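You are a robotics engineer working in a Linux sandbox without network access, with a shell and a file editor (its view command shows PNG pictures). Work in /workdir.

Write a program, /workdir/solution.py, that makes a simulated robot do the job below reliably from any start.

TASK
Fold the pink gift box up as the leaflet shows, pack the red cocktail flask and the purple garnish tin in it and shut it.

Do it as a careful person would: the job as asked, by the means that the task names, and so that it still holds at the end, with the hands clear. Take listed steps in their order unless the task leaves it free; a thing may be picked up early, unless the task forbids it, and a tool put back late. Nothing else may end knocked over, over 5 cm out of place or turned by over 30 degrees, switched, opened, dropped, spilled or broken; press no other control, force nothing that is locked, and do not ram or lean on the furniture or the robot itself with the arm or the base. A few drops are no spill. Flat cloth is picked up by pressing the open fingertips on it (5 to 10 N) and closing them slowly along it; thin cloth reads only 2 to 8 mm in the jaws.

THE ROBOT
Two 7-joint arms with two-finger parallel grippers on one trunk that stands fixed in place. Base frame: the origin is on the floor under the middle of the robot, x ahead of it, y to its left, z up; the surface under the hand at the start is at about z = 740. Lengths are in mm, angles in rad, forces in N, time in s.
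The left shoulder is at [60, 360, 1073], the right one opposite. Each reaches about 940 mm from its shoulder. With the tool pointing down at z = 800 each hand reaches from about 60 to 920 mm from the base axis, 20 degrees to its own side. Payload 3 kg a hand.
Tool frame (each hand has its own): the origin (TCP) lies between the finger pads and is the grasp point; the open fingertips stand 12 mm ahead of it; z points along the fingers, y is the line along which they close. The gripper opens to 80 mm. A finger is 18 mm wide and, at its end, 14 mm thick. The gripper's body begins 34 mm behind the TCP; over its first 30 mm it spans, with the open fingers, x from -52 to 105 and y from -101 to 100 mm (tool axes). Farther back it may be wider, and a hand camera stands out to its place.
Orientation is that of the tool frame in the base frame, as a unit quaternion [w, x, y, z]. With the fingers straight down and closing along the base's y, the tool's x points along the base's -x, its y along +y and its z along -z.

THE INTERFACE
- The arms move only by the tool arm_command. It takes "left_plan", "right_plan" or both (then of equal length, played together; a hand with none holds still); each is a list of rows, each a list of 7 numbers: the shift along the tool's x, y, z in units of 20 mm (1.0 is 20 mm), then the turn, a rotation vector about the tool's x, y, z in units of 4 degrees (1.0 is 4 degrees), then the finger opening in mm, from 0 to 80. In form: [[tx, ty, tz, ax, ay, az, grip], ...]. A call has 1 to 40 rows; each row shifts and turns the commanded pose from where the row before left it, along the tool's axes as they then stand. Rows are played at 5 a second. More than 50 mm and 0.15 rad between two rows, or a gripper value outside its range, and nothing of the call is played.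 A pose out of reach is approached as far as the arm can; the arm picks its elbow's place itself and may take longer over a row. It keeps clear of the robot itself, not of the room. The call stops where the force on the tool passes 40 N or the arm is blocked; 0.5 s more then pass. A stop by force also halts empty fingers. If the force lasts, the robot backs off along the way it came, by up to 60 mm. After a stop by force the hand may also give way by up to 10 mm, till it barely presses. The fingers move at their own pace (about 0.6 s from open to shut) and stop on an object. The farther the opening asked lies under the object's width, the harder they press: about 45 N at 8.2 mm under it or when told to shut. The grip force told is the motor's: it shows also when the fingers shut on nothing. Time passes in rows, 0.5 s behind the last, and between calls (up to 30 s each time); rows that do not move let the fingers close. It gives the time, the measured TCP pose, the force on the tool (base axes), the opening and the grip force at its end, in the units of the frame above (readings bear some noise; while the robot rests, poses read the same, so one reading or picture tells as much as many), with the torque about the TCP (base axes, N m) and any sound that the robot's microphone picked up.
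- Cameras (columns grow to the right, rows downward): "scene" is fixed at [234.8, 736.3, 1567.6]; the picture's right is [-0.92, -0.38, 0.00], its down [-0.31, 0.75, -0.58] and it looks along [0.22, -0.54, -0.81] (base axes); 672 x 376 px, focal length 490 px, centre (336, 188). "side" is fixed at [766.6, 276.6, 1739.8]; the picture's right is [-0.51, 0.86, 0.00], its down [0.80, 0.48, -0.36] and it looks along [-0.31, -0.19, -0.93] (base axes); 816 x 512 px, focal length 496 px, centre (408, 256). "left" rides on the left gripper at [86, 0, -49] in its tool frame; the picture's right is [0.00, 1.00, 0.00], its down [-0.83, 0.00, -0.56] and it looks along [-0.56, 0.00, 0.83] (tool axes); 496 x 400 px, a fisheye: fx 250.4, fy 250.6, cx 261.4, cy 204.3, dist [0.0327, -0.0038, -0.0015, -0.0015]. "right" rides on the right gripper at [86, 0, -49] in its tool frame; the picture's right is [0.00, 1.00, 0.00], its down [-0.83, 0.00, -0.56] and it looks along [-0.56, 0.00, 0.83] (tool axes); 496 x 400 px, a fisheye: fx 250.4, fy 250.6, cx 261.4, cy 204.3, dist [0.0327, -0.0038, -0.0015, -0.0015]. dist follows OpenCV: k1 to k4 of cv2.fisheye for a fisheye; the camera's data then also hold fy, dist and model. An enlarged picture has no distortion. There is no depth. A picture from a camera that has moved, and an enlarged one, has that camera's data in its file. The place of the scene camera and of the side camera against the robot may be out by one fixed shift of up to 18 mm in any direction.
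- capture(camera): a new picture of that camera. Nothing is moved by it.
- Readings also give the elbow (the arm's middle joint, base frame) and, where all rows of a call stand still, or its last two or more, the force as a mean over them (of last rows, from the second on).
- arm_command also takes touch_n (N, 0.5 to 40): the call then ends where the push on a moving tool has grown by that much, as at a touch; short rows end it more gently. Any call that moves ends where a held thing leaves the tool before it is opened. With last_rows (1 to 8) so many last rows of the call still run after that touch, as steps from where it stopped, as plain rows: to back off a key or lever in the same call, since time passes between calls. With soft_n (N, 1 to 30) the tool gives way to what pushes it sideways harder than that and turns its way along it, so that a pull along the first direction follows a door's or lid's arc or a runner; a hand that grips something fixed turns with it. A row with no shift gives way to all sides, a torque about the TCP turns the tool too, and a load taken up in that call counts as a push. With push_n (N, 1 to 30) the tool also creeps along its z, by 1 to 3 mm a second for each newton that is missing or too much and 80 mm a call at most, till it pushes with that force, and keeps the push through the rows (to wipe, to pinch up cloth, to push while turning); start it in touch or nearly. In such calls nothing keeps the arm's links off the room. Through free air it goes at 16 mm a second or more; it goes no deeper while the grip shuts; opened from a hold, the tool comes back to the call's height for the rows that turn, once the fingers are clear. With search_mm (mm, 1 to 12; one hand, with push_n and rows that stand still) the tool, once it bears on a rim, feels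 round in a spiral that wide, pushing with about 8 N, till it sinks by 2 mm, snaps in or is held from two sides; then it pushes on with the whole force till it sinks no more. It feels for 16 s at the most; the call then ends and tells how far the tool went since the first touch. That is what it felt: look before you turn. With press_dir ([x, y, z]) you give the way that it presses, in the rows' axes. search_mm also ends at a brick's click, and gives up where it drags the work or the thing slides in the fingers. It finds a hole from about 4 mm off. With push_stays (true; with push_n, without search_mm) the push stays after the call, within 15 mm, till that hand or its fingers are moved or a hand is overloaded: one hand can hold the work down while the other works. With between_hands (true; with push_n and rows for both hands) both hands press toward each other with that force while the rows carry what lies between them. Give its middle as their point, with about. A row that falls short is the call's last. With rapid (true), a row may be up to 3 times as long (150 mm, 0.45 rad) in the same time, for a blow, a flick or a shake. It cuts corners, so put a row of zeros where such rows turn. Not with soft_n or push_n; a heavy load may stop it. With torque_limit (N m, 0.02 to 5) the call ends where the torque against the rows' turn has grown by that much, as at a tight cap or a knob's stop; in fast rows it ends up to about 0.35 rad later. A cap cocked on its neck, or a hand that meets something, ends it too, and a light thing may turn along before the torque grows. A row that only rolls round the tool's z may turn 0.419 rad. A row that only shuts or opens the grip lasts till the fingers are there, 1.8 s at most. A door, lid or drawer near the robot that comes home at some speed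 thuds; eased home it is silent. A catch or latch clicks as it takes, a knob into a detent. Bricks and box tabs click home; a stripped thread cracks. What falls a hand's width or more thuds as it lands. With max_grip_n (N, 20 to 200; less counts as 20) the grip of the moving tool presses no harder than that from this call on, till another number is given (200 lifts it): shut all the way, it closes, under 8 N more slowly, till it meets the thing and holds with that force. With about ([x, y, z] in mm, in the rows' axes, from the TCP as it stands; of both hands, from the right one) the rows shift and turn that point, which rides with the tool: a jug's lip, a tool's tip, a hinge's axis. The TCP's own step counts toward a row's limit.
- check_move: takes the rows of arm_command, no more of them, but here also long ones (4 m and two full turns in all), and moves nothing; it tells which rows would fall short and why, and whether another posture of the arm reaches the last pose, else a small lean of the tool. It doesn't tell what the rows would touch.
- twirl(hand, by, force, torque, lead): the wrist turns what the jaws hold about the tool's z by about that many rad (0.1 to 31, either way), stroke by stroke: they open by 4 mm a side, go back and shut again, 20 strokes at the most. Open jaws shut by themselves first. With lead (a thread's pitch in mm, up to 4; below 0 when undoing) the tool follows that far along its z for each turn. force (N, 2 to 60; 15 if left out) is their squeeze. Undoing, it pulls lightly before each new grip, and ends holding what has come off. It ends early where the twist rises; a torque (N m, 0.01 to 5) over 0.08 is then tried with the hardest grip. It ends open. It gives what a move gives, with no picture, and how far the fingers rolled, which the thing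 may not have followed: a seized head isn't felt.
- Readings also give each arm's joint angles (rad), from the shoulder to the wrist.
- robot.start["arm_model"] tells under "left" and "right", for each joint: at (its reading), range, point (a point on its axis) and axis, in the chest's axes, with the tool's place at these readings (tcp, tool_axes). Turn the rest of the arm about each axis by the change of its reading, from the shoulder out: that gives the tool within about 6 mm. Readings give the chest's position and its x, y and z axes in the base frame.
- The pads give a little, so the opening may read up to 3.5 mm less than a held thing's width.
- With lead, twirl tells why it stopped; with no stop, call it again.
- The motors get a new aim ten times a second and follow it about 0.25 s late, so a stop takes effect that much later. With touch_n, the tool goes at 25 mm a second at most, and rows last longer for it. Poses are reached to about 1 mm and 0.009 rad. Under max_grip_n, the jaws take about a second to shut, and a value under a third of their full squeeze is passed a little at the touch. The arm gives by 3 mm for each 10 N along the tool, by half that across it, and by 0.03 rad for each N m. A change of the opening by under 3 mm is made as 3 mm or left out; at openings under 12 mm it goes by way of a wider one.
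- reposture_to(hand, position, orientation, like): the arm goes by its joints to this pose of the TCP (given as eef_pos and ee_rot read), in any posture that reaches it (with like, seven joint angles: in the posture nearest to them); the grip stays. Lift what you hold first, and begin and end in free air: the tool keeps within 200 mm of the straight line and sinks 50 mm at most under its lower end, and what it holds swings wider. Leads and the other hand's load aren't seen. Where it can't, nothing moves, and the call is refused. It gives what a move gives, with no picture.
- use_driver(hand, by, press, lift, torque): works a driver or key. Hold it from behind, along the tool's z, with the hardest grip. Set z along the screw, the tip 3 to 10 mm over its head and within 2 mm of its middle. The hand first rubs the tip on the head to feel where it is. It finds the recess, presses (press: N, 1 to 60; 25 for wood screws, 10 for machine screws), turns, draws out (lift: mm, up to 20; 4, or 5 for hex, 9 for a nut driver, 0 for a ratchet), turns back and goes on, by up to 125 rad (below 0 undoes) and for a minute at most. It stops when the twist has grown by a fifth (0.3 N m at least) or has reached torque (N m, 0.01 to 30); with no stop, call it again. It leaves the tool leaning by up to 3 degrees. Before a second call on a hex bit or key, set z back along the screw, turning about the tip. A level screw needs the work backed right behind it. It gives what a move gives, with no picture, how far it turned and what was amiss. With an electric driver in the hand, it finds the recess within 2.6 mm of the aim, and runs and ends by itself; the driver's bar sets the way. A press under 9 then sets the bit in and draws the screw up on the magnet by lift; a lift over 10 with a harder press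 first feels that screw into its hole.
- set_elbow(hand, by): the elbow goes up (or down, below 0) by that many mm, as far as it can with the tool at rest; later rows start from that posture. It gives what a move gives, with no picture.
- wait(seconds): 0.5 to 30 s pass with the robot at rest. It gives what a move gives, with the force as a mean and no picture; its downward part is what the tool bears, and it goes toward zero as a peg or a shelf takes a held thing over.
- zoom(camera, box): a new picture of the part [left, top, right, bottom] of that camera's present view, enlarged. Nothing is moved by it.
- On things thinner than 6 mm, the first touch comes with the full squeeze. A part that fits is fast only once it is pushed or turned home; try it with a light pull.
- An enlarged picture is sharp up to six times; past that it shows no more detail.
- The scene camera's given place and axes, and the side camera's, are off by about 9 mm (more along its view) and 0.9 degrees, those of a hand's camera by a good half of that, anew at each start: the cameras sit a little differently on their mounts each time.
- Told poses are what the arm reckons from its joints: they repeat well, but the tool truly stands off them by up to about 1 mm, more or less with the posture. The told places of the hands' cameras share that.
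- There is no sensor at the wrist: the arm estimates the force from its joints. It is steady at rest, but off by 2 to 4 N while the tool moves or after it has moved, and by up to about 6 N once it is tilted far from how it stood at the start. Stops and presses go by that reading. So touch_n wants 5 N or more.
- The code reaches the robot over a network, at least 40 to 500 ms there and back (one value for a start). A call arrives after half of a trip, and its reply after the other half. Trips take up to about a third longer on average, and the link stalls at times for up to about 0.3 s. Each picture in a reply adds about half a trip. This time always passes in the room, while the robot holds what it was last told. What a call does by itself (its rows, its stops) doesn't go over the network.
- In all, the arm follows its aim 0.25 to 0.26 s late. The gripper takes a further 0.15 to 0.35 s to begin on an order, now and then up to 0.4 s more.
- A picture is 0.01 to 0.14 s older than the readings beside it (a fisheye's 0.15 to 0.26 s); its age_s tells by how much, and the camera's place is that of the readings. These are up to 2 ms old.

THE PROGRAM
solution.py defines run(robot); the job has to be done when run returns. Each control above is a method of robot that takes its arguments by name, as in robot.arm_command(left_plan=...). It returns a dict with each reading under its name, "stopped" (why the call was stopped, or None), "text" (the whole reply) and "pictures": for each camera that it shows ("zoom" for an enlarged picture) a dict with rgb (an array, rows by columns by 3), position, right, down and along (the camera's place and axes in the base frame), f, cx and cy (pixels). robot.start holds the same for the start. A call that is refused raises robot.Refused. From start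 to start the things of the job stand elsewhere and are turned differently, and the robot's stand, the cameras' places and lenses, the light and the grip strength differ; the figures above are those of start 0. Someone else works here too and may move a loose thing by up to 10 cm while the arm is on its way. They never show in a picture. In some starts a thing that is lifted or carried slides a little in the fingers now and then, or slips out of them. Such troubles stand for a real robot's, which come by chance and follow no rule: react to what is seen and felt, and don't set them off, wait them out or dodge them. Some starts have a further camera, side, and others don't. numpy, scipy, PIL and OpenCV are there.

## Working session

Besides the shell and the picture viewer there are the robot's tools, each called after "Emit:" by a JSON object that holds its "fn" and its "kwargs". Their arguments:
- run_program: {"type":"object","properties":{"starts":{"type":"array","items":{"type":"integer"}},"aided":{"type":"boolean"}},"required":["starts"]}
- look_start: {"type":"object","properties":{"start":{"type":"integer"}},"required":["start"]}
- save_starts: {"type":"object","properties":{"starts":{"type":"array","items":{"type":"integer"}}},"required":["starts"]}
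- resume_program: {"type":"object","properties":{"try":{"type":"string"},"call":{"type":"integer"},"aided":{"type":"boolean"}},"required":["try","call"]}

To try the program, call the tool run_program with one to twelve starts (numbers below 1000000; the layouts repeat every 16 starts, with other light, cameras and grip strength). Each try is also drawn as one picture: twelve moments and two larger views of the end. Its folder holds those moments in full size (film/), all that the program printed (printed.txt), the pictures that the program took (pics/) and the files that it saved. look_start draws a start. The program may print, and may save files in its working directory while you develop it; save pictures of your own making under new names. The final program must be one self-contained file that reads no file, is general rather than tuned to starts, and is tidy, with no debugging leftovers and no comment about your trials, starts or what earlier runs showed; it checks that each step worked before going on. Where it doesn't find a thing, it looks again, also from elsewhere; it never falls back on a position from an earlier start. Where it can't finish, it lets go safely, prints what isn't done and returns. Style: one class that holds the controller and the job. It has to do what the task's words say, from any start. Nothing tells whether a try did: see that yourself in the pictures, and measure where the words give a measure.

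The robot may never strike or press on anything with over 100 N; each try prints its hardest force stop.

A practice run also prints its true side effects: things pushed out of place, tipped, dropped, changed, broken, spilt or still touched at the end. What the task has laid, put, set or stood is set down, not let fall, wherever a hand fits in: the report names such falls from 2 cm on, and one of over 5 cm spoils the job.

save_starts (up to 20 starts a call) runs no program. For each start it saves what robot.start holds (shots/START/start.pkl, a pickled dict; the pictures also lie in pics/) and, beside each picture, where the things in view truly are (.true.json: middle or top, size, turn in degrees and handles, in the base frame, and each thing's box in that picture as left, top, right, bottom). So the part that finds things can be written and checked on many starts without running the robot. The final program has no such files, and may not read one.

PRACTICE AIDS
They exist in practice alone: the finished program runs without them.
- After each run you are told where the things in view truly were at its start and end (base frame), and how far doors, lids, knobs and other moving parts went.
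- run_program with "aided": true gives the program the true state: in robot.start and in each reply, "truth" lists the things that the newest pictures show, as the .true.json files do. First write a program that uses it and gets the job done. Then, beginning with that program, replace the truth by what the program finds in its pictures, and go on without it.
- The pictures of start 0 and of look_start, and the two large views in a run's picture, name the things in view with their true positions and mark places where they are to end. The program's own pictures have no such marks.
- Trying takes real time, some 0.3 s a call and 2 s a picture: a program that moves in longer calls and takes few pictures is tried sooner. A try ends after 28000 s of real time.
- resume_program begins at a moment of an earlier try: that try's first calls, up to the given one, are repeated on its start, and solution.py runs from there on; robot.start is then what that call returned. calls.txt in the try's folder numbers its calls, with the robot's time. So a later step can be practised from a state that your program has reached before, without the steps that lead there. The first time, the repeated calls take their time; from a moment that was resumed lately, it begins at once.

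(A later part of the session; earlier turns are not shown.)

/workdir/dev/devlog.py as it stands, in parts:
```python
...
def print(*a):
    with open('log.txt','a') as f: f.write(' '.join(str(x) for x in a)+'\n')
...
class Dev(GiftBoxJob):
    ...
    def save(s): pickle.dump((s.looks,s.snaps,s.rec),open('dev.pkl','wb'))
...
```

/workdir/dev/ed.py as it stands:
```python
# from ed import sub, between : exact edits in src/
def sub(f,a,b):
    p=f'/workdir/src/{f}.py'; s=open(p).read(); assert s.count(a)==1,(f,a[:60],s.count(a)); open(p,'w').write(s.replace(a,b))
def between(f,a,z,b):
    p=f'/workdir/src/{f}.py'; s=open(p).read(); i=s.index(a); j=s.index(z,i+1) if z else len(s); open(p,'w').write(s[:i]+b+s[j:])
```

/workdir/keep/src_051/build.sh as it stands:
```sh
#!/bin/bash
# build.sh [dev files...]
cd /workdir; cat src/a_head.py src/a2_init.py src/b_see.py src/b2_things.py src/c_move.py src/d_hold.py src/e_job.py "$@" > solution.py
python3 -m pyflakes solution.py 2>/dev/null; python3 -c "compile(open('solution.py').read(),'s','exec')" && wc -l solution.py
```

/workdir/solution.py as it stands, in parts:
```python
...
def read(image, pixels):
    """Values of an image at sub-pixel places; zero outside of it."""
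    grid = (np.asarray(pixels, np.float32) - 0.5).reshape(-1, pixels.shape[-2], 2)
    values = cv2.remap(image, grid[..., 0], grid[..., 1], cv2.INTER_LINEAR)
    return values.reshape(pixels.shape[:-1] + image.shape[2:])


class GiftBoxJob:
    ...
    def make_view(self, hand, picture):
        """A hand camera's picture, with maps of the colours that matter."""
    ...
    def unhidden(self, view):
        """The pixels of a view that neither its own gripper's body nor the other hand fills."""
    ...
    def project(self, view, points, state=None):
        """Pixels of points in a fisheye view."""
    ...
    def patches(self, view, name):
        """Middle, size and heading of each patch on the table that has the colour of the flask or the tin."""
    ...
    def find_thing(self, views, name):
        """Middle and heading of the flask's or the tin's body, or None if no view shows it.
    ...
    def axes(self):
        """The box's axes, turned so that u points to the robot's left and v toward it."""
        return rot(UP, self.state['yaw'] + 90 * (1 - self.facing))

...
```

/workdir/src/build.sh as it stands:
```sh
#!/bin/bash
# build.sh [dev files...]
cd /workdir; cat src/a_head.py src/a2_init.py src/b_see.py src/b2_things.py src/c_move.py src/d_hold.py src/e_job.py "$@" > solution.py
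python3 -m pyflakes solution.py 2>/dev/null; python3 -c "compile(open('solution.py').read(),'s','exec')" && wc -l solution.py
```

```bash
cd /workdir; python3 dev/trace.py 051_start47 20 57 | cut -c1-170; echo; python3 dev/trace.py 051_start36 407 444 | cut -c1-150; echo;  python3 dev/trace.py 051_start36 253 300 | cut -c1-150
```

```text
#22 27 park/travel l[382.6 163.6 287.6] F[1 1 1] g80.1 T(686,156,282) 
#24 30 park/travel r[-270.9  307.   287.4] F[-2  0  0] g80.1 T(686,156,281) 
#28 32 free_spots/overviews l[286.7 193.1 288.2] F[1 1 0] g80.1 r[-272.   306.6  288.3] F[-2  0  1] g80.1  
#34 37 pick/travel r[-405.7  -69.2  103. ] F[-1  1  1] g75.9 T(686,156,282) 
#37 39 set_aside/pick r[-403.8  -69.5   33.1] F[-1  0  0] g75.9  
#39 41 set_aside/pick r[-403.7  -69.7    3.4] F[-1  1  1] g75.9  
#40 42 pick/grip r[-403.7  -69.6    3.2] F[-1  1  1] g51.5  
#41 44 set_aside/pick r[-403.7  -69.2   18.6] F[-2  1 -2] g51.5  
#43 45 lay_down/haul r[-401.6  -55.9   45.8] F[-2  1  0] g40.0 d[ -3.5 -21.6  27.8]  stopped in row 5 (right hand): the held thing left the tool; the commanded pose is no
#44 46 stand_clear/let_go r[-401.8  -56.1   45.6] F[-2  1  0] g40.0  
#45 47 let_go/grip r[-401.7  -56.1   45.6] F[-2  1  0] g40.0  
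#46 48 stand_clear/let_go r[-401.3  -55.7  125.5] F[-2  0  0] g40.0  
#48 50 park/travel l[383.  163.7 288.4] F[1 0 1] g80.1  
#50 54 park/travel r[-272.2  306.9  288.8] F[-1  0 -1] g80.1 T(686,156,281) 
#51 55 find_box/overviews l[286.5 193.5 288.2] F[0 1 1] g80.1 r[-271.9  306.5  288.6] F[-1  1 -1] g80.1  
#55 58 park/travel l[383.7 163.6 288.1] F[0 2 1] g80.1  

#412 804 pick/travel r[-447.6 -194.7  108.4] F[ 0 -1  1] g75.6 T(606,164,89) fr90 ri89 in90 fl48 s+90 fe+90 be+87 s-89 w-92 fe-90 
#415 806 pack/pick r[-447.3 -194.9   38.8] F[ 0 -1 -1] g75.6  
#419 811 pick/travel r[-491.4 -232.   109. ] F[-1 -1  2] g75.6 ba38 be-85 
#422 814 pack/pick r[-491.7 -228.    39. ] F[0 0 2] g75.6  
#424 816 pack/pick r[-491.  -228.1    9. ] F[ 0 -1  1] g75.6  
#425 818 pick/grip r[-491.1 -228.1    8.9] F[ 0 -1  1] g50.8  
#426 819 pack/pick r[-491.5 -228.3   23.5] F[-1  0  1] g50.8  
#428 827 deliver/haul r[-41.2  -0.2  84.9] F[-1  0  1] g50.8 li5 w+89 w-92 
#430 829 deliver/put r[-41.1  -0.3  84.8] F[-1  0  1] g50.8  
#431 832 deliver/put r[-40.9  -0.4  15.5] F[ 0 -1  1] g50.8 fe+90 
#432 834 deliver/put r[-40.7  -0.2  11.8] F[ 0 -2  3] g50.8  
#433 835 put/grip r[-40.6  -0.2  10.6] F[ 0 -2  2] g58.9  
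#434 837 put/rise r[-41.7  -0.3  79.5] F[0 1 2] g58.9 w+89 
#435 839 pack_things/pack r[-41.3  -0.5 129.6] F[0 0 1] g79.9  
#438 844 park/travel l[336.  161.3 289.2] F[-1 -1  0] g79.9  
#439 845 travel/straighten r[-41.5  -0.9 129.7] F[ 2  1 -1] g79.9  
#441 850 park/travel r[-334.9  160.7  287.4] F[-1 -2  2] g79.9 fl48 fe+90 
#442 852 <genexpr>/overviews l[236.2 169.1 288.1] F[0 1 0] g79.9 r[-335.   160.7  287.4] F[-1 -3  2] g79.9 in90 s+90 fe-90 

#255 480 look/travel r[-389.4   41.5  139.6] F[ 0 -2  1] g79.7 T(602,160,91) ri89 fe+90 be+81 be-82 
#258 486 approach/travel l[-184.7  -46.4   76.7] F[-1  1  1] g0.0 in90 s+89 s-89 fe-90 
#260 488 crease_wing/press l[-184.4  -44.9   12.7] F[-1  1  0] g0.0  
#261 490 crease_wing/press l[-185.3  -44.7    8.3] F[0 1 4] g0.0  
#262 492 crease_wing/press l[-185.2  -44.7    8. ] F[-1  3 14] g0.0 d[-0.9 -1.   6.4]  
#263 494 crease_wing/press l[-185.2  -44.6    7.9] F[-3  2 25] g0.0 d[-1.7 -2.2 11.7]  
#265 495 fold_back/crease_wing r[-389.9   40.1  140. ] F[ 1 -2  0] g79.7  
#266 497 travel/straighten r[-390.1   40.4  140.4] F[ 0 -1  0] g79.7  
#268 500 prise/travel r[-225.6  131.4    6.6] F[ 0 -1  0] g24.0  
#269 503 fold/prise r[-225.5  130.4   -3.1] F[-1 -1  1] g24.0  
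#270 506 fold/prise r[-225.9  123.9   -1.1] F[-1  9  4] g23.8 d[-0.4  3.3 -0.7] T(602,161,92) 
#271 508 fold/prise r[-227.7  109.4   26.7] F[-5  8  4] g23.5 d[-1.7  2.9 -0.5] T(601,160,93) w+44 
#272 513 crease_wing/fold r[-279.9   48.6   17.2] F[ 1 -1  4] g79.9 d[-0.1 -1.4  1.7] T(595,158,95) w+149 
#273 530 fold/dwell w+150 
#274 533 crease_wing/fold r[-273.7   95.8   94.8] F[-1 -1 -1] g79.9 w+90 
#275 534 fold_back/crease_wing r[-274.    96.    94.4] F[-1 -1 -1] g79.9  
#276 536 release/rise l[-183.   -49.3   97.1] F[-1  0  0] g0.0 T(594,158,95) 
#278 539 look/travel r[-391.4   39.1  138.8] F[ 0 -1  1] g79.9 d[-1.4 -1.  -1.2]  
#281 543 park/travel r[-311.4  183.1  287.3] F[0 0 2] g79.9  
#283 545 travel/straighten l[-185.1  -44.3   97.3] F[-1  0  2] g0.0  
#285 551 approach/travel l[-0.8 77.3 97.2] F[-1  0 -1] g35.9 fr90 fe+90 
#287 553 square_up/pinch_side l[ 0.6 76.8 36.3] F[0 0 2] g35.9  
#288 555 pinch_side/grip l[ 0.7 76.8 36.3] F[-1  0  2] g2.7 T(596,159,95) w+89 
#290 558 square_up/carry l[11.6 71.4 36.3] F[-2  1  1] g2.7 T(601,164,90) 
#291 559 release/let_go l[ 0.5 77.1 36.2] F[-2  1  1] g2.7  
#292 561 let_go/grip l[ 0.5 77.1 36.2] F[-3  1  1] g35.6  
#293 562 release/let_go l[  1.   77.6 130.3] F[ 0 -1  0] g35.6  
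#294 563 travel/straighten l[  1.   77.5 130.3] F[ 0 -2  1] g35.6  
#296 566 look/travel l[210.3  20.2 139.8] F[0 1 0] g79.9  
#298 568 travel/straighten r[-330.4  165.9  287.3] F[-1 -2  2] g79.9  
#300 572 look/travel r[-389.8   41.   139.8] F[-1 -2  1] g79.9  
```

```bash
cd /workdir; cat dev/devlog.py; cat src/b_see.py
```

```text
# ---------------------------------------------------------------- development wrapper
import pickle, base64, traceback, time
np.set_printoptions(precision=1, suppress=True, linewidth=220)
def print(*a):
    with open('log.txt','a') as f: f.write(' '.join(str(x) for x in a)+'\n')
TN={'front':'front wall','rim':'wall top','inner':'inner wall','back':'back wall','lid':'lid','flap':'lid flap'}
for _s,_w in ((1,'right'),(-1,'left')):
    TN.update({part('side',_s):f'{_w} side',part('wing',_s):f'{_w} lid wing',part('front ear',_s):f'{_w} front ear',part('back ear',_s):f'{_w} back ear'})
PIV={'pink gift box':((0,0),[]),'left side':((0,-76.5),[]),'right side':((0,76.5),[]),'front wall':((81.5,0),[]),'back wall':((-81.5,0),[]),
 'lid':((-134.5,0),['back wall']),'lid flap':((-287.5,0),['back wall','lid']),'wall top':((134.5,0),['front wall']),'inner wall':((141.3,0),['front wall','wall top'])}
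SNAP=None; FROM=0; UPTO=99; TRACE=False
KEEP=('home','aim','opening','holder','pinching','clicks','cast','state','edge','table_end','station','things')
def short(n): return ''.join(w[0] for w in n.rstrip('+-').split())+(n[-1] if n[-1] in '+-' else n[1])
class Dev(GiftBoxJob):
    def __init__(s,robot):
        s.n=0; s.T={}; s.fresh=set(); s.looks=[]; s.snaps={}; s.pics={}; s.stage=0; s.rec=[]
        super().__init__(robot)
        if SNAP:
            d=pickle.loads(base64.b64decode(SNAP)); s.n=d.pop('n'); s.__dict__.update(d)
    def call(s,control,**k):
        s.n+=1; r=super().call(control,**k); t=r.get('truth')
        if t:
            if isinstance(t,dict): t=t['things']
            t={x['name'].replace('pink gift box ',''):x for x in t}; s.T.update(t); s.fresh=set(t)
        if control=='check_move':
            s.why=[v for q,v in r.items() if 'short' in q]
            if s.why: print('     check',str(s.why)[:170])
        elif control!='capture':
            s.rec.append(dict(n=s.n,control=control,who='/'.join(f.name for f in traceback.extract_stack() if f.name not in ('call','play','move','<lambda>','step','fold_step','run','_f','<module>'))[-60:],hands=[h for h in HANDS if h+'_plan' in k or k.get('hand')==h],r={q:v for q,v in r.items() if q not in ('pictures','truth','text')},aim=dict(s.aim),state=dict(s.state),truth=s.true_state(),ttext=s.true_text(),things={q:s.T[q] for q in s.fresh if 'flask' in q or 'tin' in q}))
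            for l in r['text'].split('\n'):
                if not l.startswith(('clock','left_','right_','chest','left joints','right joints','stops so far','hardest')): print(f'  NOTE #{s.n} {traceback.extract_stack()[-4].name}/{traceback.extract_stack()[-5].name}:',l[:200])
            if TRACE and s.station is not None:
                B=s.axes.T; print(f'      #{s.n}',*[f"{h[0]}{B@(s.pose(h)[0]-s.at(0,0,0))} F{B@s.force(h)} g{s.width(h):.1f}" for h in HANDS if h+'_plan' in k],s.true_text())
        return r
    def capture(s,hand):
        v=super().capture(hand); v['n']=s.n; return v
    def true_state(s):
        if 'pink gift box' not in s.T: return None
        A=[];Q=[]; b=s.T['pink gift box']
        for n,(p,par) in PIV.items():
            if n in s.fresh and all(q in s.fresh and abs(s.T[q]['now'])<3 for q in par): A.append(p); Q.append(s.T[n].get('pivot',s.T[n]['centre'])[:2])
        if len(A)<3: c,yaw=b['centre'][:2],b['yaw']-90
        else:
            A,Q=np.array(A,float),np.array(Q,float); a,q=A-A.mean(0),Q-Q.mean(0)
            yaw=np.degrees(np.arctan2((a[:,0]*q[:,1]-a[:,1]*q[:,0]).sum(),(a*q).sum())); c=Q.mean(0)-rot(UP,yaw)[:2,:2]@A.mean(0)
        return {'x':c[0],'y':c[1],'yaw':yaw%360,**{n:s.T[t]['now'] for n,t in TN.items() if t in s.fresh}}
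    def true_text(s):
        t=s.true_state()
        return '' if not t else f"T({t['x']:.0f},{t['y']:.0f},{t['yaw']:.0f}) "+' '.join(f'{short(n)}{t[n]:.0f}' for n in TN if abs(t.get(n,0))>3)
    def refine(s,*a,**k):
        r=super().refine(*a,**k); s.q=r[2:]; return r
    def fit(s,views,state,panels=()):
        r=super().fit(views,state,panels); t=s.true_state(); st=traceback.extract_stack()
        who=[f.name for f in st if f.name not in ('fit','observe','look','approach')][-1]
        s.looks.append(dict(n=[(v['n'],v['hand']) for v in views],prior=dict(state),panels=panels,result=r and dict(r),truth=t,cast=dict(s.cast),who=who))
        o=f"[{s.reading['clock']:.0f}] #{s.n} {who} {views[0]['hand'][0]} n{s.q[0]} {s.q[1]:.2f}"
        if r is None: o+=' FAILED '+s.true_text()
        else:
            o+=f" ({r['x']:.0f},{r['y']:.0f},{r['yaw']:.0f})"
            if t: o+=f" e{np.array([r['x']-t['x'],r['y']-t['y'],(r['yaw']-t['yaw']+180)%360-180])}"
            o+=' '+' '.join(f"{short(n)}{r[n]:.0f}"+(f"/{t[n]:.0f}" if t and n in t else '') for n in TN if n in panels or (t and n in t and abs(t[n]-r[n])>6))
        print(o); return r
    def find_thing(s,views,name):
        r=super().find_thing(views,name); t=s.T.get({'flask':'red cocktail flask','tin':'purple garnish tin'}[name])
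        print(f"[{s.reading['clock']:.0f}] #{s.n} {name}",r and (r[0]+(9.5*unit(r[1]) if name=='flask' else 0),round(r[1])),t and (t['centre'],t['yaw']+90,t['tilt'])); return r
    def step(s,what,action,done=None,panels=()):
        if done is None or not done():
            s.snaps[s.n]=(s.stage,what,pickle.dumps({'n':s.n,**{k:getattr(s,k) for k in KEEP}})); print(f'== #{s.n} {what}'); s.save()
        return super().step(what,action,done,panels)
    def choose_station(s):
        super().choose_station(); t=s.true_state(); r=s.state
        print('edge',s.edge,s.table_end,'station',s.station,'pose',np.array([r[k] for k in POSE]),t and np.array([r[k]-t[k] for k in POSE]),'mount',np.array([r[k] for k in MOUNT]))
    def save(s): pickle.dump((s.looks,s.snaps,s.rec),open('dev.pkl','wb'))
for _i,_n in enumerate(('prepare','fold_sides','fold_ears','fold_front','fold_back','pack_things','shut_box')):
    def _f(s,_i=_i,_n=_n):
        if FROM<=_i<=UPTO: s.stage=_i; getattr(GiftBoxJob,_n)(s)
    setattr(Dev,_n,_f)
def run(robot):
    d=Dev(robot)
    try: d.run()
    except Exception: print(traceback.format_exc())
    print('END',d.reading['clock'],d.true_text()); d.save()
    # ------------------------------------------------------------ pictures

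    def make_view(self, hand, picture):
        """A hand camera's picture, with maps of the colours that matter."""
        rgb = cv2.GaussianBlur(picture['rgb'].astype(np.float32), (0, 0), 0.8)
        red, green, blue = cv2.split(rgb)
        light = (red + green + blue) / 3 + 10
        view = {**picture, 'hand': hand, 'axes': np.column_stack([picture[key] for key in ('right', 'down', 'along')])}
        usable = (light > 28) & self.unhidden(view)
        magenta = (red + blue - 2 * green) / light
        warmth = (red - blue) / light
        if hand not in self.cast:
            warm = usable & (warmth > np.percentile(warmth[usable], 60))
            wood = warm & (magenta < np.percentile(magenta[warm], 20) + 0.1)
            self.cast[hand] = np.median(magenta[wood]), np.median(warmth[wood])
        magenta -= self.cast[hand][0]
        warmth -= self.cast[hand][1]
        pink = ramp(magenta, 0.1, 0.26)
        level = np.clip(magenta, 0, 0.6) * usable
        groove = ramp(cv2.morphologyEx(level, cv2.MORPH_BLACKHAT, np.ones((9, 9), np.uint8)), 0.05, 0.3)
        wood = ramp(warmth, -0.26, -0.16) * (1 - pink)
        maps = {'usable': 1, 'pink': pink, 'wood': wood, 'ink': magenta * light,
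                'vote': 1.2 * pink - 0.8 * wood - 0.2,
                'groove': cv2.GaussianBlur(groove, (0, 0), 1.0),
                'orange': red - blue, 'yellow': (green - blue) / light,
                'flask': ramp(warmth, 0.0, 0.12) * magenta,
                'tin': ramp(warmth, -0.28, -0.38) * ramp(magenta, 0.08, 0.18) * (warmth > -1)}
        return {**view, **{key: (value * usable).astype(np.float32) for key, value in maps.items()}}

    def unhidden(self, view):
        """The pixels of a view that neither its own gripper's body nor the other hand fills."""
        mask = np.ones(view['rgb'].shape[:2], np.uint8)
        mask[int(0.87 * len(mask)):] = 0
        place, axes = self.pose(OTHER[view['hand']])
        for block in HAND_BLOCKS:
            points = np.stack(np.meshgrid(*(np.linspace(*span, 4) for span in block)), -1).reshape(-1, 3)
            pixels = self.project(view, place + points @ axes.T)
            cv2.fillConvexPoly(mask, cv2.convexHull(pixels.astype(np.int32)), 0)
        return mask > 0

    def camera(self, view, state=None):
        """Place and axes of a view's camera, corrected for how it sits on its mount."""
        mount = np.array([(state or self.state)[view['hand'], k] for k in range(6)])
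        return view['position'] + view['axes'] @ mount[:3], view['axes'] @ cv2.Rodrigues(np.radians(mount[3:]))[0]

    def project(self, view, points, state=None):
        """Pixels of points in a fisheye view."""
        place, axes = self.camera(view, state)
        x, y, z = np.moveaxis((points - place) @ axes, -1, 0)
        radius = np.hypot(x, y) + 1e-9
        angle = np.arctan2(radius, z)
        bend = np.polyval([*view['dist'][::-1], 1], np.minimum(angle, 1.4) ** 2)
        scale = angle * bend / radius
        return np.stack([view['cx'] + view['f'] * x * scale, view['cy'] + view['fy'] * y * scale], -1)

    def plan_view(self, view, key, height=0.0, cell=CELL):
        """One of a view's maps, laid out on a level plane: rows are x, columns y."""
        x, y = np.meshgrid(np.arange(*AREA[0], cell), np.arange(*AREA[1], cell), indexing='ij')
        return read(view[key], self.project(view, np.stack([x, y, np.full_like(x, TABLE + height)], -1)))

    # ------------------------------------------------------------ box model

    @staticmethod
    def panel_frames(state):
        """Turns and shifts that take each panel from the flat blank to its place."""
        frames = {'base': (rot(UP, state['yaw']), np.array([state['x'], state['y'], TABLE + CREASE_Z]))}
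        for name, (parent, crease, out, _) in PANELS.items():
            if parent:
                turn, shift = frames[parent]
                fold, crease = rot((out[1], -out[0], 0), state[name]), np.array([*crease, 0.0])
                frames[name] = turn @ fold, shift + turn @ (crease - fold @ crease)
        return np.array([f[0] for f in frames.values()]), np.array([f[1] for f in frames.values()])

    def outline(self, state, lift=0.0):
        """The outline samples in the room, raised off the middle of the card by lift."""
        turns, shifts = (a[SAMPLES['panel']] for a in self.panel_frames(state))
        return np.einsum('nij,nj->ni', turns, SAMPLES['at'] + np.outer(lift, UP)) + shifts

    def render(self, view, state):
        """What a view should show: the box's silhouette and the pixels of its outlines."""
        turns, shifts = self.panel_frames(state)
        eye = self.camera(view, state)[0]
        facing = np.sign(np.einsum('ni,ni->n', eye - shifts, turns[:, :, 2]))
        lift = CARD_HALF * facing[SAMPLES['panel']]
        pixels = self.project(view, self.outline(state, lift), state)
        mask = np.zeros(view['pink'].shape, np.uint8)
        for ring in RINGS:
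            cv2.fillPoly(mask, [np.rint((pixels[ring] - 0.5) * 8).astype(np.int32)], 1, shift=3)
        return mask.astype(np.float32), pixels, lift

    def visible_edges(self, view, state):
        """Which outline samples no panel hides, and which of these show a cut face."""
        turns, shifts = self.panel_frames(state)
        eye, points = self.camera(view, state)[0], self.outline(state)
        seen = SAMPLES['kind'] > 0
        for index, (turn, shift) in enumerate(zip(turns, shifts)):
            start, end = (points - shift) @ turn, (eye - shift) @ turn
            crosses = (start[:, 2] * end[2] < 0) & (np.abs(start[:, 2]) > 2)
            hit = start + (end - start) * (start[:, 2:] / (start[:, 2:] - end[2] + 1e-9))
            seen &= ~(crosses & (read(self.panel_map, hit[:, :2] + MAP_ORIGIN) == index + 1))
        sight = eye - points
        out = np.einsum('nij,nj->ni', turns[SAMPLES['panel']], SAMPLES['out'])
        width = 2 * CARD_HALF * view['f'] * np.einsum('ni,ni->n', out, sight) / np.einsum('ni,ni->n', sight, sight)
        cut = (SAMPLES['kind'] == 2) & (width > 1.3) & (points[:, 2] > TABLE + 8)
        return seen, seen & (cut | (SAMPLES['kind'] == 3))

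    def agreement(self, views, state, grooves=False):
        """How well a state of the box explains the pink in the views."""
        score = 0.0
        for view in views:
            score += float(np.vdot(self.render(view, state)[0], view['vote']))
            if grooves:
                pixels = self.project(view, self.outline(state), state)
                score += 40 * read(view['groove'], pixels)[self.visible_edges(view, state)[1]].sum()
        return score

    def match_edges(self, view, state, span):
        """Pair the model's edges with those that a view shows within span pixels.

        Gives the samples paired, their lifts, the pixels found, the directions
        searched, and how many samples the view plainly contradicts.
        """
        mask, pixels, lift = self.render(view, state)
        seen, cut = self.visible_edges(view, state)
        points = self.outline(state)
        turns, sight = self.panel_frames(state)[0][SAMPLES['panel']], points - self.camera(view, state)[0]
        edge_on = np.abs(np.einsum('ni,ni->n', turns[:, :, 2], sight)) < EDGE_ON * np.linalg.norm(sight, axis=1)
        along = np.einsum('nij,nj->ni', turns, SAMPLES['along'])
        middles = self.project(view, points, state)
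        tangent = self.project(view, points + along, state) - middles
        size = np.linalg.norm(tangent, axis=1, keepdims=True)
        tangent /= size + 1e-9
        normal = tangent[:, ::-1] * [1, -1]
        normal *= np.where(read(mask, pixels + 2 * normal) > read(mask, pixels - 2 * normal), -1, 1)[:, None]

        def covered(offset):
            return read(mask, pixels + offset * normal) > 0.5
        rim = seen & ~edge_on & (SAMPLES['kind'] < 3) & covered(-3) & ~covered(1.5) & ~covered(3.5) & ~covered(6)
        groove = cut & covered(-6) & covered(6)
        inside = cv2.erode(view['usable'], np.ones((3, 3)), borderValue=0)
        index = np.flatnonzero((rim | groove) & (size[:, 0] > 0.25) & (read(inside, pixels) > 0.5))
        if not len(index):
            return index, lift * 0, np.zeros((0, 2)), np.zeros((0, 2)), 0
        lift = np.where(rim | (SAMPLES['kind'] == 3), lift, 0.0)
        start = np.where(rim[:, None], pixels, self.project(view, self.outline(state, lift), state))[index]
        rim, normal, tangent = rim[index], normal[index], tangent[index]

        offsets = np.arange(-span - 5, span + 5.1, 0.5)
        lines = start[:, None] + offsets[:, None] * normal[:, None]
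        ink, pink, wood, dark = (np.mean([read(view[key], lines + k * tangent[:, None]) for k in (-2, 0, 2)], 0)
                                 for key in ('ink', 'pink', 'wood', 'groove'))
        kernel = np.arange(-10, 11) * np.exp(-0.5 * (np.arange(-10, 11) / 2.5) ** 2)
        fall = cv2.filter2D(ink, -1, -kernel[None] / np.abs(kernel).sum())[:, 10:-10]
        step = np.clip(pink[:, 4:-16] - pink[:, 16:-4], 0, 1)
        response = np.where(rim[:, None], fall * (step > 0.5) / 8, dark[:, 10:-10] * 3)
        offsets = offsets[10:-10]
        best = np.argmax(response * (1 - 0.5 * (offsets / span) ** 2), axis=1)
        rows = np.arange(len(best))
        near = np.abs(np.arange(len(offsets)) - best[:, None]) <= 4
        weight = np.clip(response - 0.6 * response[rows, best][:, None], 0, None) * near + 1e-9
        found = start + normal * ((weight @ offsets) / weight.sum(1))[:, None]
        good = (response[rows, best] > 0.6) & (best > 0) & (best < len(offsets) - 1)
        middle = pink.shape[1] // 2
        wrong = rim & ~good & ((wood[:, middle - 9] > 0.6) | (pink[:, middle + 9] > 0.6))
        return index[good], lift, found[good], normal[good], int(wrong.sum())

    def refine(self, views, state, spread, spans=(9, 5, 3, 3)):
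        """Fit the named values to the edges in the views; spread is how far each may be off.

        Gives the state, the uncertainty of each value, the number of edge points
        that agree with it and their share of all that say anything.
        """
        names, prior, state = list(spread), dict(state), dict(state)
        sigma = np.array([spread[n] for n in names], float)
        for span in spans:
            pairs = [self.match_edges(view, state, span) for view in views]

            def misfit(trial):
                return np.concatenate([
                    np.einsum('ni,ni->n', self.project(view, self.outline(trial, lift)[index], trial) - found, normal)
                    for view, (index, lift, found, normal, _) in zip(views, pairs)])
            error = misfit(state)
            slope = np.column_stack([(misfit({**state, n: state[n] + 0.05}) - error) / 0.05 for n in names])
            gone = np.array([state[n] - prior[n] for n in names])
            change = np.zeros(len(names))
            for scale in (span, span / 2, span / 4, span / 4):
                weight = 1 / (1 + ((error + slope @ change) / scale) ** 2) ** 2 / EDGE_NOISE ** 2
                stiffness = slope.T @ (slope * weight[:, None]) + np.diag(sigma ** -2)
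                change = -np.linalg.solve(stiffness, slope.T @ (weight * error) + gone / sigma ** 2)
            for name, delta in zip(names, change):
                state[name] += delta
        error = np.abs(error + slope @ change)
        agree = int((error < 2).sum())
        share = agree / max(1, len(error) + sum(pair[4] for pair in pairs))
        return state, dict(zip(names, np.sqrt(np.diag(np.linalg.inv(stiffness))))), agree, share

    def slide(self, views, state, steps=(12, 6, 3)):
        """Shift and turn the model for as long as it covers the pink better."""
        best = self.agreement(views, state)
        for step in steps:
            for _ in range(12):
                trials = [{**state, name: state[name] + sign * step / (4 if name == 'yaw' else 1)}
                          for name in POSE for sign in (1, -1)]
                scores = [self.agreement(views, trial) for trial in trials]
                if max(scores) <= best:
                    break
                best, state = max(scores), trials[int(np.argmax(scores))]
        return state

    def scan(self, views, state, names):
        """The angles of these folds that suit the views best; a panel is tried with the one that hangs on it."""
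        def best(group, step):
            trials = [dict(zip(group, angles)) for angles in product(np.arange(0.0, 112, step), repeat=len(group))]
            return max(({**state, **trial} for trial in trials), key=merit)

        def merit(trial):
            """Card springs back, so it takes more to show that a fold goes beyond what was expected."""
            gain = np.array([trial[name] - expected[name] for name in names])
            return self.agreement(views, trial, True) - 0.5 * np.abs(gain).sum() - 6 * np.maximum(gain - 12, 0).sum()
        expected = state
        for name in names:
            for child in names:
                if PANELS[child][0] == name:
                    state = best((name, child), 10)
        for name in names:
            state = best((name,), 3)
        return state

    def search_table(self, views, state):
        """Look for the box, folded as it is, all over the table."""
        votes = np.mean([self.plan_view(view, 'vote', 3) for view in views], 0).astype(np.float32)
        half = int(350 / CELL)
        votes = cv2.copyMakeBorder(votes, half, half, half, half, cv2.BORDER_CONSTANT, value=0)
        found = []
        for yaw in range(0, 360, 5):
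            points = self.outline({**state, 'x': 0, 'y': 0, 'yaw': yaw})[:, 1::-1] / CELL + half
            stamp = np.zeros((2 * half + 1,) * 2, np.float32)
            for ring in RINGS:
                cv2.fillPoly(stamp, [np.rint(points[ring]).astype(np.int32)], 1)
            _, score, _, (column, row) = cv2.minMaxLoc(cv2.matchTemplate(votes, stamp, cv2.TM_CCORR))
            found.append((score, yaw, AREA[0][0] + row * CELL, AREA[1][0] + column * CELL))
        first = max(found)
        opposite = max(f for f in found if abs((f[1] - first[1]) % 360 - 180) < 30)
        trials = [self.slide(views, {**state, 'x': x, 'y': y, 'yaw': yaw}) for _, yaw, x, y in (first, opposite)]
        return max(trials, key=lambda trial: self.agreement(views, trial))
```

```bash
cd /workdir; for d in runs/050_* runs/051_*; do echo "$d $(awk '/== .* pack the flask/{p=1} /== .* shut the lid/{p=0} p' $d/log.txt | grep -E '#[0-9]+ (tin|flask) ' | sed -E 's/^\[[0-9]+\] //; s/array//; s/ +/ /g' | awk '{print}' | python3 -c "
import sys,re
o=[]
for l in sys.stdin:
    n,name=l.split()[:2]
    if l.split()[2]=='None': o.append(n+name[0]+':NONE'); continue
    v=[float(x) for x in re.findall(r'-?\d+\.?\d*',l.split(name,1)[1])]
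    o.append(f'{name[0]}({v[0]-v[3]:.0f},{v[1]-v[4]:.0f})')
print(' '.join(o))")"; done
```

```text
runs/050_start33 f(1,-2) f(2,-3) f(4,0) t(2,-0) t(6,1) #483t:NONE t(2,-8)
runs/050_start38 f(-2,4) f(-2,5) f(2,1) t(1,2) t(4,3) #479t:NONE t(1,-5)
runs/050_start40 f(1,1) f(3,2) f(4,2) t(3,2) t(5,3) t(2,2) t(2,2) t(5,3) t(3,3) t(0,2) t(4,4) #601t:NONE t(3,-4)
runs/050_start45 f(2,5) f(2,7) f(4,1) t(4,2) t(7,4) #445t:NONE t(2,-7)
runs/051_start26 f(3,-2) f(4,-2) f(4,-1) t(1,0) t(4,-1) #406t:NONE t(4,-9)
runs/051_start34 f(2,2) f(4,2) f(6,1) t(2,2) t(2,3) #442t:NONE t(3,-6)
runs/051_start36 f(0,3) f(0,4) f(4,0) t(3,1) t(8,-1) t(3,0) t(8,1) #436t:NONE t(5,-8)
runs/051_start37 f(1,2) f(1,3) f(6,0) t(1,1) t(4,2) #405t:NONE t(3,-7)
runs/051_start42 f(3,-1) f(4,-1) f(4,0) t(2,1) t(1,1) #426t:NONE t(3,-4)
runs/051_start43 f(2,1) f(-10,-12) f(2,1) f(3,3) f(4,-1) t(1,-1) t(2,0) #425t:NONE t(2,-6)
runs/051_start46 f(4,-2) f(5,-3) f(6,-1) t(3,0) t(7,0) #420t:NONE t(6,-8)
runs/051_start47 f(0,3) f(2,4) f(4,1) t(2,2) t(4,2) #463t:NONE t(3,-4)
```

```bash
cd /workdir; cat dev/things.py; ls runs/051_start36/pics | tail -30
```

```text
# things.py RUNS : old and new find_thing on every hand picture
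import sys,pickle,glob,json,os,re,numpy as np
from PIL import Image
def mk(f):
    G={}; exec(open(f).read().split('# ---------------------------------------------------------------- development')[0],G)
    class R: start=pickle.load(open('/workdir/shots/0/start.pkl','rb'))
    s=G['GiftBoxJob'](R); s.pose=lambda h:(np.array([0,0,3000.]),np.eye(3)); s.unhidden=lambda v:np.arange(400)[:,None]+np.zeros(496)<348; return s,G
S=[mk('/tmp/old_solution.py'),mk('/workdir/solution.py')]
for run in sys.argv[1:]:
  for d in sorted(glob.glob(f'/workdir/runs/{run}*')):
    looks,snaps,rec=pickle.load(open(d+'/dev.pkl','rb'))
    if not looks: continue
    T={'flask':set(),'tin':set()}
    for r in rec:
        for k,t in r['things'].items():
            if ('cocktail flask' in k or 'garnish tin' in k) and t['centre'][2]<756: T[k.split()[-1]].add((*t['centre'][:2],t['yaw']+90))
    res={(i,n):[] for i in (0,1) for n in T}
    for f in sorted(glob.glob(d+'/pics/*_right.json'))[1:]:
        p={k:np.array(v) if isinstance(v,list) else v for k,v in json.load(open(f)).items()}; p['rgb']=np.array(Image.open(f[:-4]+'png').convert('RGB'))
        for i,(s,G) in enumerate(S):
            s.cast=dict(looks[-1]['cast']); s.state=dict(looks[-1]['prior']); v=s.make_view('right',p)
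            for n in T:
                r=s.find_thing([v],n)
                if r and T[n]:
                    c=r[0]+(9.5*G['unit'](r[1]) if n=='flask' else 0); res[i,n].append((min(np.hypot(*(c-t[:2])) for t in T[n]),os.path.basename(f)[:3]))
    print(d[-11:],*[f"| {n} {'old new'.split()[i]} {len(v)} med {np.median([e for e,_ in v] or [0]):.1f} bad {[(k,round(e)) for e,k in v if e>9][:5]}" for (i,n),v in sorted(res.items(),key=lambda x:x[0][::-1]) if n=='flask' or i])
461_left.json
461_left.png
465_right.json
465_right.png
468_right.json
468_right.png
472_right.json
472_right.png
475_right.json
475_right.png
482_left.json
482_left.png
489_right.json
489_right.png
496_left.json
496_left.png
497_right.json
497_right.png
501_right.json
501_right.png
505_left.json
505_left.png
510_right.json
510_right.png
511_right.json
511_right.png
520_left.json
520_left.png
534_right.json
534_right.png
```

```bash
cd /workdir; for r in 051_start36 051_start43 051_start46; do grep -n "capture" runs/$r/calls.txt | awk -F: '{print NR":"$2}' | awk '{print $1}' | tr '\n' ' ' | tail -c 260; echo; ls runs/$r/pics/*.png | xargs -n1 basename | tail -20 | tr '\n' ' '; echo; done; grep -E "#(4[0-3][0-9]) " runs/051_start43/log.txt; grep -E "#(37[0-9]|38[0-9]) " runs/051_start43/log.txt
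```

```text
 46:259 47:264 48:279 49:286 50:297 51:301 52:304 53:309 54:325 55:326 56:329 57:334 58:347 59:353 60:356 61:361 62:379 63:387 64:391 65:394 66:400 67:407 68:409 69:413 70:416 71:420 72:423 73:429 74:436 75:443 76:444 77:448 78:451 79:456 80:457 81:466 82:479 
438_left.png 442_right.png 445_right.png 452_left.png 459_right.png 461_left.png 465_right.png 468_right.png 472_right.png 475_right.png 482_left.png 489_right.png 496_left.png 497_right.png 501_right.png 505_left.png 510_right.png 511_right.png 520_left.png 534_right.png 
 44:258 45:261 46:265 47:270 48:285 49:286 50:290 51:295 52:310 53:311 54:315 55:320 56:336 57:341 58:345 59:350 60:368 61:376 62:380 63:383 64:387 65:390 66:396 67:403 68:405 69:409 70:412 71:418 72:425 73:432 74:433 75:437 76:441 77:446 78:447 79:456 80:469 
424_left.png 428_right.png 431_right.png 436_right.png 439_right.png 445_left.png 452_right.png 454_left.png 458_right.png 461_right.png 468_left.png 475_right.png 482_left.png 483_right.png 487_right.png 492_left.png 497_right.png 498_right.png 507_left.png 521_right.png 
 44:246 45:249 46:252 47:257 48:271 49:278 50:289 51:292 52:295 53:300 54:315 55:316 56:320 57:325 58:338 59:344 60:348 61:353 62:371 63:378 64:382 65:385 66:391 67:398 68:400 69:404 70:407 71:413 72:420 73:427 74:428 75:432 76:436 77:441 78:442 79:451 80:464 
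400_right.png 419_right.png 426_left.png 430_right.png 433_right.png 440_left.png 447_right.png 449_left.png 453_right.png 456_right.png 463_left.png 470_right.png 477_left.png 478_right.png 482_right.png 486_left.png 491_right.png 492_right.png 502_left.png 516_right.png 
[795] #403 flask (array([500.5, 184. ]), 360) ([496.0, 185.0, 752.0], 0.0, 0)
== #403 pack the tin
[795] #405 pack l n72 1.00 (497,164,90) e[-1.  -1.5 -0.3] ba42/34 li0/8
[802] #409 tin (array([ 735., -230.]), 360) ([734.0, -229.0, 748.0], 125.0, 0)
[806] #412 tin (array([ 736., -229.]), 360) ([734.0, -229.0, 748.0], 125.0, 0)
[819] #418 deliver l n75 1.00 (497,164,90) e[-1.  -1.3 -0.2] ba42/34 li0/8
[831] #425 tin None ([499.0, 125.0, 751.0], 35.0, 0)
[844] #433 tin (array([501., 119.]), 270) ([499.0, 125.0, 751.0], 35.0, 0)
== #433 shut the lid
[850] #437 clamp r n244 0.94 (497,165,90) e[-0.7 -1.  -0.2] ba40/34 li0/8 s+90/89
[754] #376 pack l n73 1.00 (497,163,90) e[-0.7 -1.4  0. ] li0/8
[759] #380 flask (array([ 516.7, -355. ]), 47) ([515.0, -356.0, 749.0], 47.0, 0)
[762] #383 flask (array([ 547.9, -324.3]), 228) ([558.0, -312.0, 749.0], 48.0, 0)
[767] #387 flask (array([ 559.8, -310.8]), 48) ([558.0, -312.0, 749.0], 48.0, 0)
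```

```bash
cd /workdir; python3 - <<'E'
from PIL import Image
fs=['runs/051_start46/pics/447_right.png','runs/051_start46/pics/470_right.png','runs/051_start46/pics/477_left.png','runs/051_start46/pics/478_right.png','runs/051_start46/pics/456_right.png','runs/051_start46/pics/516_right.png']
W=Image.new('RGB',(496*3,800))
for i,f in enumerate(fs): W.paste(Image.open(f),(496*(i%3),400*(i//3)))
W.save('/tmp/v.png')
E
```

```text
(no output)
```

View /tmp/v.png

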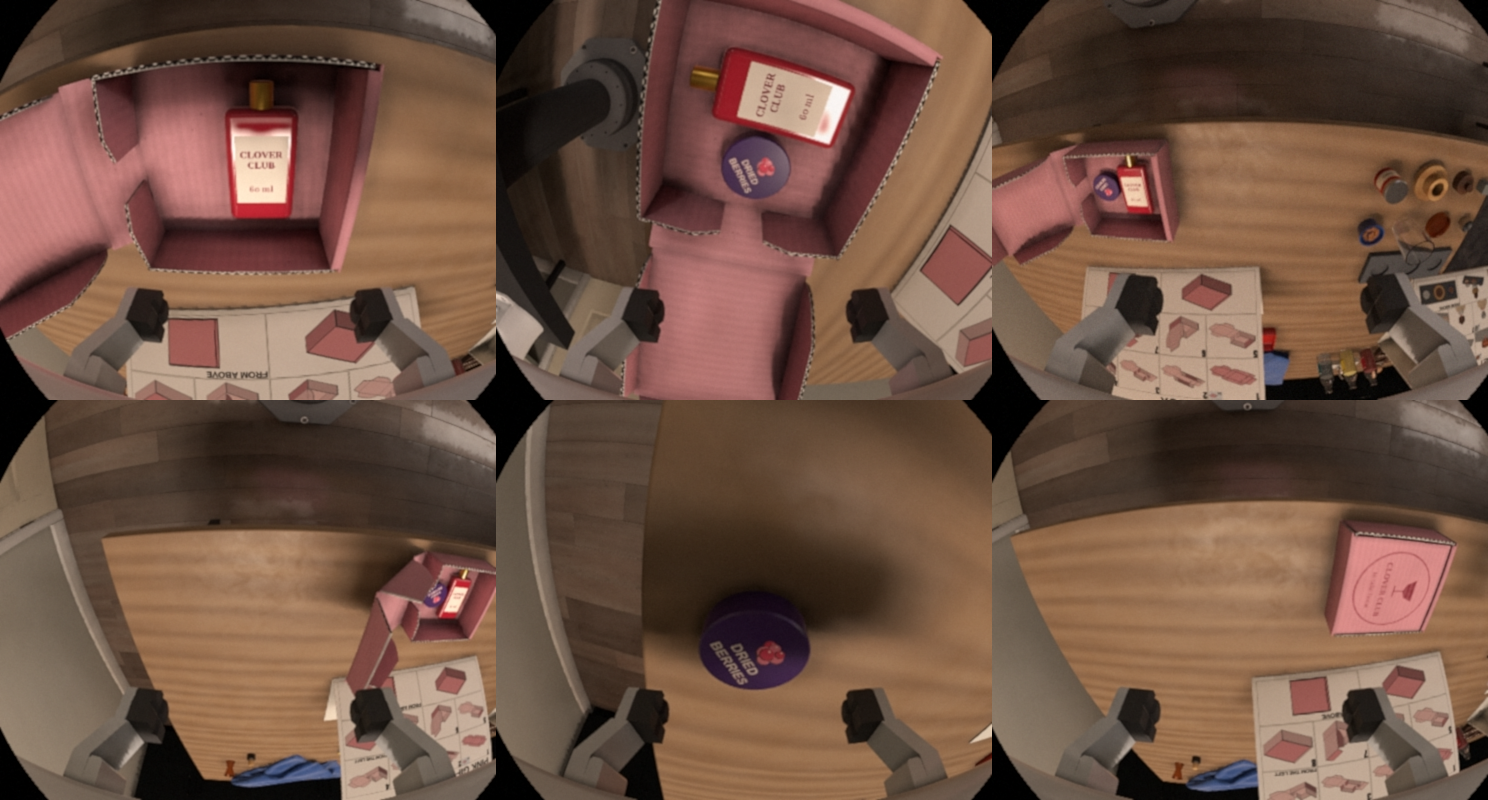

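```bash
cd /workdir; cat > dev/pic.py <<'E'
# helper: job object + view from a saved picture of a run
import sys,pickle,glob,json,os,re,numpy as np
from PIL import Image
G={}; exec(open('/workdir/solution.py').read().split('# ---------------------------------------------------------------- development')[0],G)
class R: start=pickle.load(open('/workdir/shots/0/start.pkl','rb'))
def load(run):
    d=glob.glob(f'/workdir/runs/{run}*')[0]; looks,snaps,rec=pickle.load(open(d+'/dev.pkl','rb'))
    caps=[int(l.split()[0]) for l in open(d+'/calls.txt') if l.strip().endswith('capture')]
    files=[f for f in sorted(glob.glob(d+'/pics/*.png'),key=lambda f:int(os.path.basename(f).split('_')[0])) if not os.path.basename(f).startswith('000')]
    return d,looks,rec,dict(zip(caps,files))
def view(L,n):
    d,looks,rec,F=L; f=F[n]; s=G['GiftBoxJob'](R); x=[r for r in rec if r['n']<n][-1]; s.reading=x['r']; s.state=dict(x['state']); s.cast=dict(looks[-1]['cast'])
    p={k:np.array(v) if isinstance(v,list) else v for k,v in json.load(open(f[:-3]+'json')).items()}; p['rgb']=np.array(Image.open(f).convert('RGB'))
    return s,s.make_view(f.split('_')[-1][:-4],p)
E
python3 - <<'E'
import sys; sys.path.insert(0,'dev')
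from pic import *
L=load('051_start46'); print(len(L[3]),L[3][420]); s,v=view(L,420)
for m in s.patches(v,'tin'): print(m)
print(s.find_thing([v],'tin'))
Image.fromarray(np.hstack([(v['tin']*255).clip(0,255),v['usable']*255]).astype(np.uint8)).save('/tmp/v.png')
E
```

```text
80 /workdir/runs/051_start46/pics/470_right.png
None
```

View /tmp/v.png

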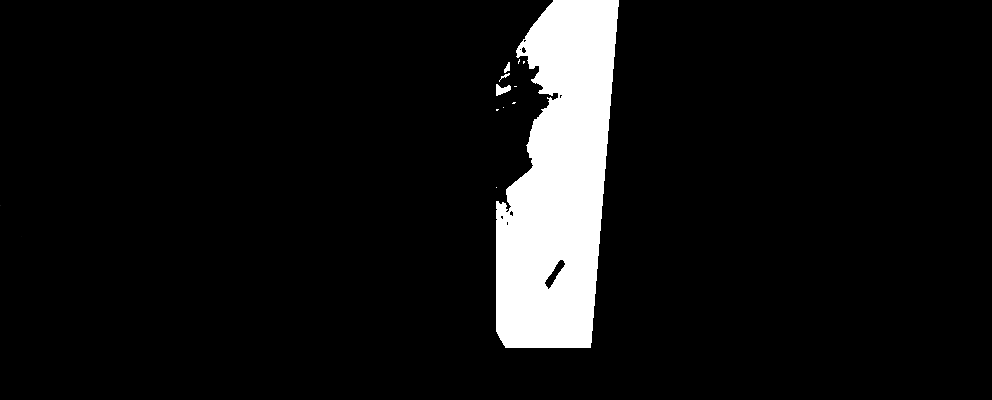

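```bash
cd /workdir; python3 - <<'E'
import sys; sys.path.insert(0,'dev')
from ed import *
sub('b_see',"""            pixels = self.project(view, place + points @ axes.T)
            cv2.fillConvexPoly(mask, cv2.convexHull(pixels.astype(np.int32)), 0)
""","""            points = place + points @ axes.T
            ahead = points[(points - view['position']) @ view['along'] > -20]
            if len(ahead):
                cv2.fillConvexPoly(mask, cv2.convexHull(self.project(view, ahead).astype(np.int32)), 0)
""")
E
cp solution.py /tmp/old_solution.py; src/build.sh; python3 - <<'E'
import sys; sys.path.insert(0,'dev')
from pic import *
O={}; exec(open('/tmp/old_solution.py').read(),O)
for run in sorted(glob.glob('runs/05[01]_*')):
    L=load(run[5:]); o=[]
    for n in L[3]:
        if n<20: continue
        s,v=view(L,n); a=s.unhidden(v); b=O['GiftBoxJob'].unhidden(s,v)
        if (a!=b).mean()>0.01:
            o.append(f'{n}{v["hand"][0]}:{b.mean():.2f}->{a.mean():.2f}')
            if n>390: o.append(str(s.find_thing([v],'tin')))
    print(run[5:],*o)
E
```

```text
1622 solution.py
050_start33 483r:0.00->0.87 (array([501., 125.]), np.float64(270.0))
050_start38 479r:0.22->0.87 (array([491.50003052, 124.49997711]), np.float64(315.0))
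050_start40 601r:0.21->0.87 (array([501., 122.]), np.float64(270.0))
050_start45 445r:0.00->0.87 (array([450., 116.]), np.float64(270.0))
051_start26 406r:0.36->0.87 (array([554., 126.]), np.float64(270.0))
051_start34 442r:0.00->0.87 (array([510.50006104, 131.50003052]), np.float64(315.0))
051_start36 436r:0.00->0.87 (array([606., 119.]), np.float64(270.0))
051_start37 405r:0.11->0.87 (array([555., 138.]), np.float64(270.0))
051_start42 426r:0.00->0.87 (array([553., 142.]), np.float64(270.0))
051_start43 425r:0.00->0.87 (array([498., 120.]), np.float64(270.0))
051_start46 420r:0.19->0.87 (array([559., 144.]), np.float64(270.0))
051_start47 463r:0.00->0.87 (array([603., 121.]), np.float64(270.0))
```

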